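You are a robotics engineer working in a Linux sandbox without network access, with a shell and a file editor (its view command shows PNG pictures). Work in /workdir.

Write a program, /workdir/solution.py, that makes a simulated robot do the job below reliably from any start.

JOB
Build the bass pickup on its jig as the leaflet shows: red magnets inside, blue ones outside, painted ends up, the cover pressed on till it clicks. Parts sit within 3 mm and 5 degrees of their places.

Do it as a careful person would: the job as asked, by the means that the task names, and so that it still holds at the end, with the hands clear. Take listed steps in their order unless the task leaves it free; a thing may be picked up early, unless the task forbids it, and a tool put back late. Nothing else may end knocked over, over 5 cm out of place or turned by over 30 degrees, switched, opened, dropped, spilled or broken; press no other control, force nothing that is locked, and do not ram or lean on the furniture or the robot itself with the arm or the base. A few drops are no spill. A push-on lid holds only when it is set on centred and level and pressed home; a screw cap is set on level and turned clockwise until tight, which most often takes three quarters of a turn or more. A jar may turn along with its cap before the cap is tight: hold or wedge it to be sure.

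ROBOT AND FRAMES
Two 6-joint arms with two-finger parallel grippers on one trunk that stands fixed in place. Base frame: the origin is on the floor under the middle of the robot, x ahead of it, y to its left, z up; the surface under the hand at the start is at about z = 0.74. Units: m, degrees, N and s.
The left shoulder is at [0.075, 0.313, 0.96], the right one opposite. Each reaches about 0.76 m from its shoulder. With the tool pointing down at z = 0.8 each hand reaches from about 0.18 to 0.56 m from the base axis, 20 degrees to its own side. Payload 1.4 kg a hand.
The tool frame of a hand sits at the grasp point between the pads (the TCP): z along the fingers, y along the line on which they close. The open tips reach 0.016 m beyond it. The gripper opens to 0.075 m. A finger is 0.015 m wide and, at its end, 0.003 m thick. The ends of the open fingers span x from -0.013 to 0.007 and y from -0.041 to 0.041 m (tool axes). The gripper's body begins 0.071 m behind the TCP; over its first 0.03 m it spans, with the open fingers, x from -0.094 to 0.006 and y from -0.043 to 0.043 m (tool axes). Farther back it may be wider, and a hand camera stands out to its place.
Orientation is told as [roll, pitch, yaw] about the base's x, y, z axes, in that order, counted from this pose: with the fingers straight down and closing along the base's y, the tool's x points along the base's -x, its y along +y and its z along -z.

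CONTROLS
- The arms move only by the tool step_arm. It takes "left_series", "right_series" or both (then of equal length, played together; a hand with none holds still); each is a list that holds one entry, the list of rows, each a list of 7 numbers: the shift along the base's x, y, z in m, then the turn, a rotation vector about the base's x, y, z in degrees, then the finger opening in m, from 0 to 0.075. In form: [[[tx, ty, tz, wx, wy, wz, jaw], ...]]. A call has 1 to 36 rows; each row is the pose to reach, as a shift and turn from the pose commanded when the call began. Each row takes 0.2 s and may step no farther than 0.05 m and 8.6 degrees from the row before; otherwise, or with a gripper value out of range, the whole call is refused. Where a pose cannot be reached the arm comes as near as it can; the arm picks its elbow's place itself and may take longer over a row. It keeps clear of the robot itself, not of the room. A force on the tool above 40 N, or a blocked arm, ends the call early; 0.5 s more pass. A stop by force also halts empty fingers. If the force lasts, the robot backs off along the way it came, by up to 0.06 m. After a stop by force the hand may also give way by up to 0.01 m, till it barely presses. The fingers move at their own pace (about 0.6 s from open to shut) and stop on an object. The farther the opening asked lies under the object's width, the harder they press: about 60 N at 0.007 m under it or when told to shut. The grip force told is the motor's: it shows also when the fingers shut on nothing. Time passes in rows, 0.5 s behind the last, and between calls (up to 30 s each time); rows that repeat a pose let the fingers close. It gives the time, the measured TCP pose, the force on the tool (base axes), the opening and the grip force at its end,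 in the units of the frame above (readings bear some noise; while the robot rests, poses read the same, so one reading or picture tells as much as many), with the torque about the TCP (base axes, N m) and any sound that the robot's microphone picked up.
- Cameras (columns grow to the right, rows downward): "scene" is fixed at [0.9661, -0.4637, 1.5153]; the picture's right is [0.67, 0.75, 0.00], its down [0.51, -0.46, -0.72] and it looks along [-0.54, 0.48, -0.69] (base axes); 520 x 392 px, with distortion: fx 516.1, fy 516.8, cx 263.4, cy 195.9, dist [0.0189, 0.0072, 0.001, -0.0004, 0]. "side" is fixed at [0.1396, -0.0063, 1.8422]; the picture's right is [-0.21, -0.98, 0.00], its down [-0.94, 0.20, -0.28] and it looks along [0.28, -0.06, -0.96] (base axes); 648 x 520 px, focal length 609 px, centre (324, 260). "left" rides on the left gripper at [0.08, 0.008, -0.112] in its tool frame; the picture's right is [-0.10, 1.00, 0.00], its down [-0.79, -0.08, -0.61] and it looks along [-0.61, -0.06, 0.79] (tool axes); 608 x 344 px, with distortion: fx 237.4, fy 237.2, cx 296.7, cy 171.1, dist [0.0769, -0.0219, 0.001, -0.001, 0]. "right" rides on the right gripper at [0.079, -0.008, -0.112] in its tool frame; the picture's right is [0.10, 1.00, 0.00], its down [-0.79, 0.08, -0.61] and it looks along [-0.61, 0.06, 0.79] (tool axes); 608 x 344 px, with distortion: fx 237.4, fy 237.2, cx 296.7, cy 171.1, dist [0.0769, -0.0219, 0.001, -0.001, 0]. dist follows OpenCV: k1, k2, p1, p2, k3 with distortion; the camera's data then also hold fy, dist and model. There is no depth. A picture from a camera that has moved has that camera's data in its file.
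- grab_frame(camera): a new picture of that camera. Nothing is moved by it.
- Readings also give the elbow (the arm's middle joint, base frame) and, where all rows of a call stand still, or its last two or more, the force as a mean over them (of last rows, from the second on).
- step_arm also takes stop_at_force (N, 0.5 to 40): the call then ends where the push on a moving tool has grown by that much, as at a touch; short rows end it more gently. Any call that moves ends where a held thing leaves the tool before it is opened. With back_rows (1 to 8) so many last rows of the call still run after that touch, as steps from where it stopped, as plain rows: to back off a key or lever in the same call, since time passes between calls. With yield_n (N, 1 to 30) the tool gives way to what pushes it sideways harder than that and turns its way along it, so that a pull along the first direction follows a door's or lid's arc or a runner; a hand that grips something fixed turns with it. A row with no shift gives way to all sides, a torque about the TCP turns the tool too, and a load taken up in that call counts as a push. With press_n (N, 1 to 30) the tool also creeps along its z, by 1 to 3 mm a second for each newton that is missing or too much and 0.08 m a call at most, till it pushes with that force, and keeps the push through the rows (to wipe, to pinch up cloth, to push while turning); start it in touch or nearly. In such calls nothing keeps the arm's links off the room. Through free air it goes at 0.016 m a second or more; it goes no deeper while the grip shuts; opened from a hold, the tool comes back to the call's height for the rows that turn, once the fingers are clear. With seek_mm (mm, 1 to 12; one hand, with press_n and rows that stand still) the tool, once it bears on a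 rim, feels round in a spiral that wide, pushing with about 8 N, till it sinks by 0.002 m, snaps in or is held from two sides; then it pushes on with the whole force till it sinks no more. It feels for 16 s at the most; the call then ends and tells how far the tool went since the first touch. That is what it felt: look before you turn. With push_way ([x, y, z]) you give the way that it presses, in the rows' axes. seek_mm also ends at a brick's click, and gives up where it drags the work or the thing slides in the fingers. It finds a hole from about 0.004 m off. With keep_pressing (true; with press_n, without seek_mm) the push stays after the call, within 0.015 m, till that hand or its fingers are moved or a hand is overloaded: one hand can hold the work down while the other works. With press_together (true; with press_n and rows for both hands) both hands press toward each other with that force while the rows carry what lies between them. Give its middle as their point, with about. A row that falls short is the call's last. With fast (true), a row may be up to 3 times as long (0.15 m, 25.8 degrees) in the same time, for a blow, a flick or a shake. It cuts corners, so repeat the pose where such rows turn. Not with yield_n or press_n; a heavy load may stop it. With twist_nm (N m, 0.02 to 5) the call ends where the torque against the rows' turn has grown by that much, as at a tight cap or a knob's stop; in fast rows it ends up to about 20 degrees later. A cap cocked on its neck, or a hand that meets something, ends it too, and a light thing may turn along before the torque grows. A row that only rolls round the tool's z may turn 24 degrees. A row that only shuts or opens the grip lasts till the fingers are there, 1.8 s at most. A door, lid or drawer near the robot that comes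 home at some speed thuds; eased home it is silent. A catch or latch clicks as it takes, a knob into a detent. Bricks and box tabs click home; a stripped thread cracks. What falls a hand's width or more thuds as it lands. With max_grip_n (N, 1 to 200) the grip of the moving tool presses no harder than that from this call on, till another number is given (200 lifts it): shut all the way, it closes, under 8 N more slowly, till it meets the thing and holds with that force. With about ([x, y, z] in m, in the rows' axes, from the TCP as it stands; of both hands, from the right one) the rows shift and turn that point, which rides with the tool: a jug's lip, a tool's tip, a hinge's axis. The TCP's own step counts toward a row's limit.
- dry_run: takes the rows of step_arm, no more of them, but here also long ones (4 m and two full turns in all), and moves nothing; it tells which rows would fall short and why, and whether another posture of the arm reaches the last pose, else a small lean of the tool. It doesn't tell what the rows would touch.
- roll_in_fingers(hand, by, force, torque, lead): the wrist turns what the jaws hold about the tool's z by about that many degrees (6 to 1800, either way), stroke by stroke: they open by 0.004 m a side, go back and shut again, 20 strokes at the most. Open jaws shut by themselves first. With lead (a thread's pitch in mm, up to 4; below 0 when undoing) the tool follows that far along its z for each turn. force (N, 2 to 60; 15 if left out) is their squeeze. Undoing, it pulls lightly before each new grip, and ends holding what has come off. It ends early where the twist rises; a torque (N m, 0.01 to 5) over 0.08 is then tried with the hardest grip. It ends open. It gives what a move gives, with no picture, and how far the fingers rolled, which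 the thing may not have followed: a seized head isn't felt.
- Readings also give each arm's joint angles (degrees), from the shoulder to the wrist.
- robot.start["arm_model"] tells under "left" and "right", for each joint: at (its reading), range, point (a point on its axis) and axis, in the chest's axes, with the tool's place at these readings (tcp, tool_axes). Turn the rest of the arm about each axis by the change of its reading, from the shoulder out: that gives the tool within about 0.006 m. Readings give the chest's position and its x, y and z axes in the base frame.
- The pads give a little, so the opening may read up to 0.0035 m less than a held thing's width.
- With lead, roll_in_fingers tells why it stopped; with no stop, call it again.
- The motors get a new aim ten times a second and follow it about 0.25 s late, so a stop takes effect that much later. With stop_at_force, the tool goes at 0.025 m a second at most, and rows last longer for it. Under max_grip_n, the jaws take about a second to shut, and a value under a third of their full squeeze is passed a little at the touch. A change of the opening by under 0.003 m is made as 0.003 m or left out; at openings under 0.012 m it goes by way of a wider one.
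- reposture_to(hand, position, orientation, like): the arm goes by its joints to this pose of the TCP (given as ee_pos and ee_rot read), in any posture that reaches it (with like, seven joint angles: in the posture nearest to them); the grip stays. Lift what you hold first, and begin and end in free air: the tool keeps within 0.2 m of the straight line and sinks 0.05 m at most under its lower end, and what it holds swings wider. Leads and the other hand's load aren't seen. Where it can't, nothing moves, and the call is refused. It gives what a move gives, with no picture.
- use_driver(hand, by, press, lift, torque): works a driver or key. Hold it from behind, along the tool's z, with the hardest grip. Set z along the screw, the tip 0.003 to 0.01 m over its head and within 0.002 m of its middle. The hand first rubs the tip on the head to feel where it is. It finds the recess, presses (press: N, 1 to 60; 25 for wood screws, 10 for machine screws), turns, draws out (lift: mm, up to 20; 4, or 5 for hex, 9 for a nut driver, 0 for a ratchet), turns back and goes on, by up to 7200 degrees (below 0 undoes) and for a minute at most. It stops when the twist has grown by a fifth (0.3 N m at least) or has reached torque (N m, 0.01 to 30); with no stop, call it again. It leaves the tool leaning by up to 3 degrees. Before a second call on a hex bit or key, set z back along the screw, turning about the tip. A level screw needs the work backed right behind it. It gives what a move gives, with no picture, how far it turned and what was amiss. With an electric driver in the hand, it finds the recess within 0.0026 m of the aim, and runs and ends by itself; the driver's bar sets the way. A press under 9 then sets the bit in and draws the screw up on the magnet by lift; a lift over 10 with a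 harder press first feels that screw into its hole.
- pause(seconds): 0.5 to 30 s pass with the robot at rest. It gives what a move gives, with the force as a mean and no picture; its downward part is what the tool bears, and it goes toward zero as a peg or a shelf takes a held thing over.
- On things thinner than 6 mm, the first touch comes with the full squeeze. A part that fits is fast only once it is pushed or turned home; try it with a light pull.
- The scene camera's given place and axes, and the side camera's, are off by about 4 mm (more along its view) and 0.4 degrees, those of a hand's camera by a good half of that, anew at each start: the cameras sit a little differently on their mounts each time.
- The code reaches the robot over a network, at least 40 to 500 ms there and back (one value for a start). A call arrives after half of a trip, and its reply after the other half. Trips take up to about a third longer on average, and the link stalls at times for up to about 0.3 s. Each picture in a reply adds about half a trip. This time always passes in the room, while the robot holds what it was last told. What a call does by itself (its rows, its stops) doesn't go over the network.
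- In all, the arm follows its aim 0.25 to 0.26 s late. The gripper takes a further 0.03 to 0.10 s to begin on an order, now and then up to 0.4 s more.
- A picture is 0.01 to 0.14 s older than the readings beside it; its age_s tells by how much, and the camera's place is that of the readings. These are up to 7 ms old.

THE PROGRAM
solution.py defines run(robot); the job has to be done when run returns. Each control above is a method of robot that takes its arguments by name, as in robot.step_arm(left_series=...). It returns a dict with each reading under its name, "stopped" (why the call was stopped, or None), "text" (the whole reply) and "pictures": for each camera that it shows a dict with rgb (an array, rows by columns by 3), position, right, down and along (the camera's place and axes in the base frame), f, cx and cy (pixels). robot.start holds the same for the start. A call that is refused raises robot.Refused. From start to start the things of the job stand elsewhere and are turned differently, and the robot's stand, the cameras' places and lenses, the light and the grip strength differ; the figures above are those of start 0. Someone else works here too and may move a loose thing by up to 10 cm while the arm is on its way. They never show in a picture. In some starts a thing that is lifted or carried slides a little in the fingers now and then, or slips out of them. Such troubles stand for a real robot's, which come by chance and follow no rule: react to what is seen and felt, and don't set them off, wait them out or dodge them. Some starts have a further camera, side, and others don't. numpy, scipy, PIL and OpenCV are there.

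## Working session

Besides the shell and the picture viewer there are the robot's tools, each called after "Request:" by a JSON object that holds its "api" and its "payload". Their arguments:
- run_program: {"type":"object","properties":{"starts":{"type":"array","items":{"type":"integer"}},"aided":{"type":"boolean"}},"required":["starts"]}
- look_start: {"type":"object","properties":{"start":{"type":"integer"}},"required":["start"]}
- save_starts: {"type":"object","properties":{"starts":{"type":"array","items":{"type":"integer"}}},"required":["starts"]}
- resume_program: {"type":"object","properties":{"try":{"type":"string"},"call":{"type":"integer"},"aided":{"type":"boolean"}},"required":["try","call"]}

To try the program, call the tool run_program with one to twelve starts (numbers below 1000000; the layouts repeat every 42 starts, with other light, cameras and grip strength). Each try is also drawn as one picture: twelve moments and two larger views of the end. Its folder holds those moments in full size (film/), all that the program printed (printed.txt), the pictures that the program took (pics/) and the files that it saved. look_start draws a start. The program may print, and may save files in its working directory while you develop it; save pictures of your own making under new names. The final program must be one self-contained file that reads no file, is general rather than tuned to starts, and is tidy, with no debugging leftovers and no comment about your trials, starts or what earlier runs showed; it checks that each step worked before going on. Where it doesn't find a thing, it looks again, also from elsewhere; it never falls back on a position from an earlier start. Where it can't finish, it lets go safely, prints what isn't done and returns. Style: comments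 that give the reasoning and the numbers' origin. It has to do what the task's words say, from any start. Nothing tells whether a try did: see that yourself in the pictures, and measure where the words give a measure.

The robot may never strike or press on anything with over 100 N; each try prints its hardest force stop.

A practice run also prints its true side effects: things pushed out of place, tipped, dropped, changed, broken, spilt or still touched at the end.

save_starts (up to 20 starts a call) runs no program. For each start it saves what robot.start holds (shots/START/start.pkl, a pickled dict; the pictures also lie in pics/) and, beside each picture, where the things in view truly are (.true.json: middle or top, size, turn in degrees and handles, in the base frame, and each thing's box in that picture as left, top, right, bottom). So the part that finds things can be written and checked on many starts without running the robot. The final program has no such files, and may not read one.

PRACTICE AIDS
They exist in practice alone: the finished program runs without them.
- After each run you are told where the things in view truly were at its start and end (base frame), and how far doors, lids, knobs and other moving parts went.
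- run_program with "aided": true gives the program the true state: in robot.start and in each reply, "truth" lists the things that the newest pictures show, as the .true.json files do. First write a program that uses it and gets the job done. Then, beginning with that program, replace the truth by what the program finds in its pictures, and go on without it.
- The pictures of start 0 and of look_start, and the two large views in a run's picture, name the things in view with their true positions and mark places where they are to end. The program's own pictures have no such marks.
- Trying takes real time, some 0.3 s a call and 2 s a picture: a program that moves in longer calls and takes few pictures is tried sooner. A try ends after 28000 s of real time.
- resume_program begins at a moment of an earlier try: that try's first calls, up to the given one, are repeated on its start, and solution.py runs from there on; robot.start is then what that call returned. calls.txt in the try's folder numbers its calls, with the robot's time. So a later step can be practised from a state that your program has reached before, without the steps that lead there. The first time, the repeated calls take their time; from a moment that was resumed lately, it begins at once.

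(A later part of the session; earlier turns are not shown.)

```bash
cd /workdir && cat src/2_view.py src/2b_belief.py
```

```text
# ---------------------------------------------------------------- pictures

PLAN_STEP = 2.0                     # mm per cell in top views of the table
PLAN_X = np.arange(220.0, 800.0, PLAN_STEP)
PLAN_Y = np.arange(-640.0, 640.0, PLAN_STEP)
PLAN = np.stack(np.meshgrid(PLAN_X, PLAN_Y, indexing="ij"), -1)


def sample(image, pixels, smooth=cv2.INTER_LINEAR, border=cv2.BORDER_CONSTANT):
    """The image's values at pixels (... x n x 2)."""
    if pixels.size == 0:
        return np.zeros(pixels.shape[:-1] + image.shape[2:])
    grid = np.clip(pixels, -99, 9999).astype(np.float32).reshape(-1, pixels.shape[-2], 2)
    return cv2.remap(image, grid, None, smooth, borderMode=border).reshape(pixels.shape[:-1] + image.shape[2:])


class Fit:
    """Where a shape lies in a camera: pose, what the edges tell of its twist (an inverse
    covariance), the share of its edges and of its colour that were found, and the share in sight."""

    def __init__(self, pose, information=np.zeros((6, 6)), edges=0.0, colour=0.0, seen=0.0):
        self.pose, self.information = pose, information
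        self.edges, self.colour, self.seen = edges, colour, seen
        self.surprise = 0.0         # squared deviations from the expected pose, if there is one

    @property
    def good(self):
        return self.edges > 0.55 and self.colour > 0.25 and self.seen > 0.2 and self.surprise < 50

    @property
    def merit(self):
        return (self.edges + 0.3 * self.colour) * min(self.seen + 0.5, 1)


class Placed:
    """Something that has a pose in the room."""
    pose = None

    def nudge(self, twist):
        self.pose = self.pose @ from_twist(twist)


class View(Placed):
    """One picture of a hand camera. pose is the camera's best known place in the room. With
    gripper (the camera's pose on the tool, the opening) the hand's own parts are left out."""

    def __init__(self, picture, gripper=None, wood=None):
        self.image = np.asarray(picture["rgb"], np.float32)
        self.focal = np.array([picture["f"], picture.get("fy", picture["f"])])
        self.centre = np.array([picture["cx"], picture["cy"]])
        self.distortion = np.array(picture.get("dist", np.zeros(5)), float)
        self.clear = self._not_gripper(*gripper) if gripper else np.ones(self.image.shape[:2], np.float32)
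        self.tones, self.wood = self._tones(wood)
        self.held, self._likeness = [], {}      # held: the shape and pose of a part in the hand
        blurred = cv2.GaussianBlur(self.image, (0, 0), 1.3)
        self.burnt = np.float32(blurred.max(2) > 248)       # the top level is 255, less the grain
        across, down = (cv2.Sobel(blurred, -1, a, 1 - a) / 8 for a in (1, 0))
        self.slopes = np.dstack([term.sum(2) * self.clear for term in (across * across, across * down, down * down)])

    def project(self, points):
        """Pixels of points given in the camera's axes."""
        depth = np.maximum(points[..., 2], 1.0)
        x, y = points[..., 0] / depth, points[..., 1] / depth
        square = np.minimum(x * x + y * y, 3.0)         # the lens model folds back outside the picture
        k1, k2, p1, p2, k3 = self.distortion
        radial = 1 + square * (k1 + square * (k2 + square * k3))
        return np.stack([x * radial + 2 * p1 * x * y + p2 * (square + 2 * x * x),
                         y * radial + 2 * p2 * x * y + p1 * (square + 2 * y * y)], -1) * self.focal + self.centre

    def pixels(self, points):
        """Pixels of points given in the room."""
        return self.project((np.asarray(points) - self.pose[:3, 3]) @ self.pose[:3, :3])

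    def ground(self, pixel, height):
        """The point in the room at that height which the pixel shows."""
        ray = np.array([0.0, 0.0, 100.0])
        for _ in range(12):
            ray[:2] += 0.85 * ray[2] * (pixel - self.project(ray)) / self.focal
        ray = self.pose[:3, :3] @ ray
        return self.pose[:3, 3] + ray * (height - self.pose[2, 3]) / min(ray[2], -1e-3)

    def _not_gripper(self, mount, gap):
        solids = [np.array([(x, y, z) for x in (-95, 9) for y in (-57, 57) for z in (-61, -75)])]
        for side in (-1, 1):
            sections = [finger_section(z, gap, side) for z in FINGER[:, 0]]
            solids += [np.vstack(pair) for pair in zip(sections, sections[1:])]
        mask = np.ones(self.image.shape[:2], np.uint8)
        for solid in solids:
            outline = self.project(apply(inv(mount), solid)).round().astype(np.int32)
            cv2.fillConvexPoly(mask, cv2.convexHull(outline), 0)
        return cv2.erode(mask, np.ones((5, 5)), borderValue=0).astype(np.float32)

    def _tones(self, wood):
        """Each pixel's colour relative to the wood. The wood's hue is taken from a picture that
        is mostly table and then handed on; its brightness follows the camera's exposure."""
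        red, green, blue = np.log(cv2.GaussianBlur(self.image, (0, 0), 0.7) + 4).transpose(2, 0, 1)
        tones = np.dstack([red - green, blue - green, green])
        open_tones = tones[self.clear > 0]
        if wood is None:
            wood = np.median(open_tones[open_tones[:, 0] - open_tones[:, 1] > 0.25], 0)
        wooden = open_tones[(np.abs(open_tones - wood) < (0.07, 0.12, 0.7)).all(1)]
        if len(wooden) > 5000:
            wood = np.r_[wood[:2], np.percentile(wooden[:, 2], 65)]
        red, blue, green = (tones - wood).astype(np.float32).transpose(2, 0, 1)
        return np.dstack([red, blue, red + 0.65 * blue, green]), wood

    def likeness(self, colour):
        """How well each pixel matches a colour, from 0 to 1. One that is burnt out by glare only
        tells that its true colour is no bluer and no darker; if that suits, it matches by half."""
        if colour not in self._likeness:
            low, high = np.float32(COLOURS[colour]).T
            inside = np.minimum(self.tones - low, high - self.tones) / COLOUR_SOFTNESS
            possible = self.burnt * (self.tones[..., 1] > low[1]) * (self.tones[..., 3] < high[3])
            self._likeness[colour] = np.clip(0.5 + 0.5 * inside.min(2), 0.5 * possible, 1) * self.clear
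        return self._likeness[colour]

    def shows(self, points, blockers=()):
        """Which points (camera axes) are in the picture and behind neither the gripper nor one
        of the blockers (shape, pose in the camera), each taken as a box."""
        shown = (sample(self.clear, self.project(points)) > 0.99) & (points[:, 2] > 30)
        shown &= (points[:, :2] ** 2).sum(1) < 2.9 * points[:, 2] ** 2
        for shape, pose in blockers:
            back = inv(pose)
            rays = points @ back[:3, :3].T + 1e-9
            low, high = shape.corners(1.5)[[0, -1]] + [0.5 * UP, -0.7 * UP]
            a, b = (low - back[:3, 3]) / rays, (high - back[:3, 3]) / rays
            enter, leave = np.minimum(a, b).max(1), np.maximum(a, b).min(1)
            shown &= ~((enter < leave) & (enter < 1) & (leave > 0))
        return shown

    def outline(self, shape, pose, blockers=()):
        """The shape's edge points in sight: in its own axes, their pixels, the edge's normal in the
        picture, their weights, the share they make of all that face the camera, and the side of
        each normal that lies outside the shape."""
        local, along, face_a, face_b, wall = np.split(shape.edges[:, :15], 5, 1)
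        crease, foot = shape.edges[:, 15:].T > 0
        to_eye = inv(pose)[:3, 3] - local
        sees_a, sees_b = (face_a * to_eye).sum(1) > 0, (face_b * to_eye).sum(1) > 0
        pixels = self.project(apply(pose, local))
        run = self.project(apply(pose, local + 0.1 * along)) - pixels
        normals = run[:, ::-1] * (1, -1) / (norm(run, axis=1, keepdims=True) + 1e-9)
        # Rims less than 3.5 pixels apart blur into one edge, which lies less surely at the upper one.
        apart = np.abs(((self.project(apply(pose, local + wall)) - pixels) * normals).sum(1)) * sees_b
        merged = (apart < 3.5) & (apart > 0)
        weights = np.where(merged, 1 / (1 + (apart / 0.8) ** 2), np.where(foot, 0.3, 1.0))
        facing = ((sees_a != sees_b) | (sees_a & crease)) & ~(merged & foot)
        points = apply(pose, local)
        keep = facing & self.shows(points, blockers)
        beyond = self.project(apply(pose, local + face_a + face_b)) - pixels
        outward = np.sign((beyond * normals).sum(1)) * (sees_a != sees_b)
        return local[keep], pixels[keep], normals[keep], weights[keep], keep.sum() / max(facing.sum(), 1), outward[keep]

    def edge_offsets(self, pixels, normals, reach):
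        """How far along each normal the likeliest edge lies, and its steepness (levels per pixel)."""
        offsets = np.arange(-reach - 3, reach + 3.01, 0.5)
        sideways = np.array([-1.0, 0.0, 1.0])[:, None, None] * (normals[:, ::-1] * (1, -1))
        lines = (pixels + sideways)[:, :, None] + offsets[:, None] * normals[:, None]
        profiles = sample(self.image, lines, cv2.INTER_CUBIC, cv2.BORDER_REPLICATE).mean(0)
        steep = 2 * norm(gaussian_filter1d(profiles, 1.4, axis=1, order=1), axis=2)[:, 5:-5]
        offsets = offsets[6:-6]
        before, here, after = steep[:, :-2], steep[:, 1:-1], steep[:, 2:]
        peaks = here * ((here >= before) & (here > after))
        best = np.arange(len(pixels)), (peaks * np.exp(-0.5 * (offsets / reach) ** 2)).argmax(1)
        bend = np.minimum(before[best] - 2 * here[best] + after[best], -1e-6)
        return offsets[best[1]] + np.clip(0.25 * (before[best] - after[best]) / bend, -0.25, 0.25), peaks[best]

    def facing(self, surface, pose, blockers):
        """Those of the points (with normals) that are in sight."""
        points, normals = np.split(surface, 2, 1)
        return points[(((inv(pose)[:3, 3] - points) * normals).sum(1) > 0) & self.shows(apply(pose, points), blockers)]

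    def colour_at(self, colour, poses, points):
        if colour is None or len(points) == 0:
            return 0.5
        return sample(self.likeness(colour), self.project(apply(poses, points))).mean(-1)

    def search(self, shape, pose, covariance, blockers):
        """The pose, within the covariance, that best fits the patch of colour and the blurred
        edges. Found by drawing many poses and narrowing in on the best of them. The colour
        pulls from afar and so leads at first; the edges are more exact and take over."""
        random = np.random.default_rng(0)
        mean, scatter, stiffness = np.zeros(6), 1.5 * covariance, inv(covariance)
        for count, lead in zip((900, 600, 500, 400, 300, 300, 250, 200, 200, 150, 150, 150), np.linspace(1, 0.2, 12)):
            middle = pose @ from_twist(mean)
            local, _, normals = self.outline(shape, middle, blockers)[:3]
            if len(local) < 8:
                break
            local, (across, down) = local[::1 + len(local) // 110], normals[::1 + len(local) // 110].T
            twists = mean + random.standard_normal((count, 6)) @ np.linalg.cholesky(scatter).T
            poses = pose @ from_twist(twists)
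            xx, xy, yy = np.moveaxis(sample(self.slopes, self.project(apply(poses, local))), -1, 0)
            steep = np.sqrt(np.abs(xx * across ** 2 + 2 * xy * across * down + yy * down ** 2))
            inside, outside = (self.colour_at(shape.tint, poses, self.facing(surface, middle, blockers))
                               for surface in (shape.skin, shape.halo))
            surprise = ((twists @ stiffness) * twists).sum(1)
            scores = (steep / (steep + 8)).mean(1) + lead * (inside - outside) - 0.004 * surprise
            best = twists[np.argsort(-scores)[:max(count // 20, 20)]]
            mean, scatter = best.mean(0), 0.75 * np.cov(best.T) + 0.25 * scatter
        return pose @ from_twist(mean)

    def polish(self, shape, start, expected, covariance, blockers):
        """Robust least squares on the edges from the start pose, held toward the expected one.
        The outline's swell is a seventh unknown, lest it pass for nearness."""
        pose, nudges = start, np.eye(6) * [0.01, 0.01, 0.01, 1e-4, 1e-4, 1e-4]
        stiffness = block_diag(inv(covariance), shape.swell ** -2)
        for reach in (3.0, 2.0, 1.5, 1.5):
            local, pixels, normals, weights, seen, outward = self.outline(shape, pose, blockers)
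            if len(local) < 8:
                return Fit(expected)
            offsets, steep = self.edge_offsets(pixels, normals, reach)
            moved = self.project(apply(pose @ from_twist(nudges), local)) - pixels
            slopes = np.c_[(moved * normals).sum(2).T / np.diag(nudges), outward]
            # Neighbouring points share their errors, so all together count as 30 of 0.25 pixel.
            trust = weights * np.clip((steep - 3) / 9, 0, 1) * min(1, 30 / len(local)) / 0.25 ** 2
            prior, change = np.r_[to_twist(inv(expected) @ pose), 0], np.zeros(7)
            for width in reach * np.array([0.6, 0.4, 0.3, 0.25, 0.25]):
                robust = trust / (1 + ((offsets - slopes @ change) / width) ** 2)
                told = slopes.T @ (slopes * robust[:, None])
                change = np.linalg.solve(told + stiffness, slopes.T @ (robust * offsets) - stiffness @ prior)
            pose = pose @ from_twist(change[:6])
        information = told[:6, :6] - np.outer(told[6, :6], told[6, :6]) / (told + stiffness)[6, 6]
        found = (np.abs(offsets - slopes @ change) < 0.5 + 0.3 / np.sqrt(weights)) & (steep > 4)
        colour = self.colour_at(shape.tint, pose, self.facing(shape.skin, pose, blockers))
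        note_swell(self, shape, change[6])
        return Fit(pose, information, np.average(found, weights=np.sqrt(weights)), colour, seen)

    def fit(self, shape, expected, covariance, blockers=()):
        """Measures a shape that is expected at a pose (camera axes) with that covariance. Its long
        sides fit wherever it lies along them, so a near fit is enough only within the polish's reach."""
        near = self.polish(shape, expected, expected, covariance, blockers)
        if near.seen == 0 or near.edges > 0.9 and np.trace(covariance[:3, :3]) < 3:
            return near
        far = self.polish(shape, self.search(shape, expected, covariance, blockers), expected, covariance, blockers)
        return far if far.merit > near.merit else near

    def spots(self, colour):
        """The middles of lone patches of a colour that have about the size of a magnet's end, and
        a mask of those that are twice as long: the patch plugs nearby have the magnets' colours."""
        likeness = self.likeness(colour)
        count, labels, boxes, middles = cv2.connectedComponentsWithStats((likeness > 0.5).astype(np.uint8))
        spots, streaks = [], []
        for label in range(1, count):
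            if boxes[label, 4] < 6:
                continue
            rows, columns = np.nonzero(labels == label)
            middle = self.ground(middles[label], TABLE + 18)
            sight = self.pose[:3, 3] - middle
            across = np.cross(sight, self.pose[:3, 1]) / norm(np.cross(sight, self.pose[:3, 1]))
            axes = self.pixels(middle + [across, np.cross(sight, across) / norm(sight)]) - middles[label]
            extent = 4 * np.sqrt(np.linalg.eigvalsh(np.cov((np.c_[columns, rows] @ inv(axes)).T)).clip(0))
            if 8 < extent[1] < 18 and extent[0] > 2.5:
                spots.append(middles[label])
            elif extent[1] > 24:
                streaks.append(label)
        return np.array(spots).reshape(-1, 2), cv2.dilate(np.float32(np.isin(labels, streaks)), np.ones((3, 3)))


def top_view(views, colour, height):
    """A map of the table at a height: +1 where the views show the colour, -1 where they show
    bare wood, -0.3 for other things (which may lie on top) and 0 where none of them sees."""
    total, count = np.zeros(PLAN.shape[:2], np.float32), np.zeros(PLAN.shape[:2], np.float32)
    for view in views:
        pixels = view.pixels(np.dstack([PLAN, np.full(PLAN.shape[:2], height)]))
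        total += sample(1.3 * view.likeness(colour) - 0.7 * view.likeness("wood") - 0.3 * view.clear, pixels)
        count += sample(view.clear, pixels)
    return total / np.maximum(count, 1)


def patches(views, shape, height, count, free=True):
    """The level poses at that height in which the shape's top best covers its tint, with
    something else all round it, best first. Their y points away from the robot, as the boards'
    does. free: the cells in which it may lie."""
    length, width, thickness = shape.size
    plan = np.where(free, top_view(views, shape.tint, height + thickness), -0.3)
    radius = int((np.hypot(length, width) / 2 + 14) / PLAN_STEP)
    x, y = np.mgrid[-radius:radius + 1, -radius:radius + 1] * PLAN_STEP
    yaws, scores = np.arange(-180, 0, 7.5) * DEG, []
    for yaw in yaws:
        outside = np.maximum(np.abs(x * np.cos(yaw) + y * np.sin(yaw)) - length / 2,
                             np.abs(y * np.cos(yaw) - x * np.sin(yaw)) - width / 2)
        body, rim = (outside < -1) & (outside > -25), (outside > 2) & (outside < 12)
        scores.append(cv2.filter2D(plan, -1, body / body.sum(), borderType=cv2.BORDER_CONSTANT)
                      - cv2.filter2D(plan.clip(-0.4), -1, rim / rim.sum(), borderType=cv2.BORDER_CONSTANT))
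    best, turn, found = np.max(scores, 0) * free, np.argmax(scores, 0), []
    while len(found) < count and best.max() > 0.25:
        cell = np.unravel_index(best.argmax(), best.shape)
        found.append(flat(*PLAN[cell], height, yaws[turn[cell]]))
        best[norm(PLAN - PLAN[cell], axis=2) < 0.8 * width] = 0
    return found


# ---------------------------------------------------------------- what is believed

class Belief:
    """One Kalman filter over all that is in doubt: the joints' offsets, the things' poses and
    the cameras' poses in the pictures still in use. Each such item has six numbers and a method
    nudge. Whatever is measured in a picture thus also corrects the arm that took it."""

    def __init__(self):
        self.items, self.doubt = [], np.zeros((0, 0))

    def slots(self, item):
        return 6 * self.items.index(item) + np.arange(6)

    def rates(self, *sources):
        rates = np.zeros((6, len(self.doubt)))
        for item, block in sources:
            rates[:, self.slots(item)] = block
        return rates

    def drop(self, item):
        if item in self.items:
            self.doubt = np.delete(np.delete(self.doubt, self.slots(item), 0), self.slots(item), 1)
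            self.items.remove(item)

    def add(self, item, covariance, *sources):
        """Takes in an item with a doubt of its own and that of its sources (item, rates)."""
        self.drop(item)
        rates = self.rates(*sources)
        shared = rates @ self.doubt
        self.doubt = np.block([[self.doubt, shared.T], [shared, shared @ rates.T + covariance]])
        self.items.append(item)

    def loosen(self, item, covariance):
        self.doubt[np.ix_(self.slots(item), self.slots(item))] += covariance

    def fade(self, offsets, kept):
        offsets.values = offsets.values * kept
        self.doubt[self.slots(offsets)] *= kept
        self.doubt[:, self.slots(offsets)] *= kept
        self.loosen(offsets, offsets.covariance * (1 - kept ** 2))

    def between(self, view, thing):
        """How the thing's pose in the view depends on all items, and its covariance. To that
        comes what a fit is off by however sharp the picture, more so from afar."""
        rates = self.rates((thing, np.eye(6)), (view, -carried(view.pose, thing.pose)))
        distance = norm((view.pose - thing.pose)[:3, 3])
        return rates, rates @ self.doubt @ rates.T + spread(0.1, 0.1, 0.2, 0.3, 0.15, 0.1) * (distance / 150) ** 2

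    def learn(self, view, thing, fit):
        """Takes in a fit that was held toward the expected pose with the covariance above."""
        rates, covariance = self.between(view, thing)
        gain, rest = self.doubt @ rates.T, fit.pose
        for _ in range(2):          # twice, as large turns are not quite linear
            weighed = np.linalg.solve(covariance, to_twist(inv(thing.pose) @ view.pose @ rest))
            for item, change in zip(self.items, (gain @ weighed).reshape(-1, 6)):
                item.nudge(change)
            rest = rest @ from_twist((rates @ gain - covariance) @ weighed)
        self.doubt -= gain @ fit.information @ inv(covariance @ fit.information + np.eye(6)) @ gain.T
        self.doubt = (self.doubt + self.doubt.T) / 2
```

```bash
cd /workdir && cmp solution.py frozen/solution_051.py && echo same && wc -l solution.py && python -c "import ast;ast.parse(open('solution.py').read());print('parses')" && df -h . | tail -1
```

```text
same
2018 solution.py
parses
/dev/vda        252G  8.2G   73G  11% /
```

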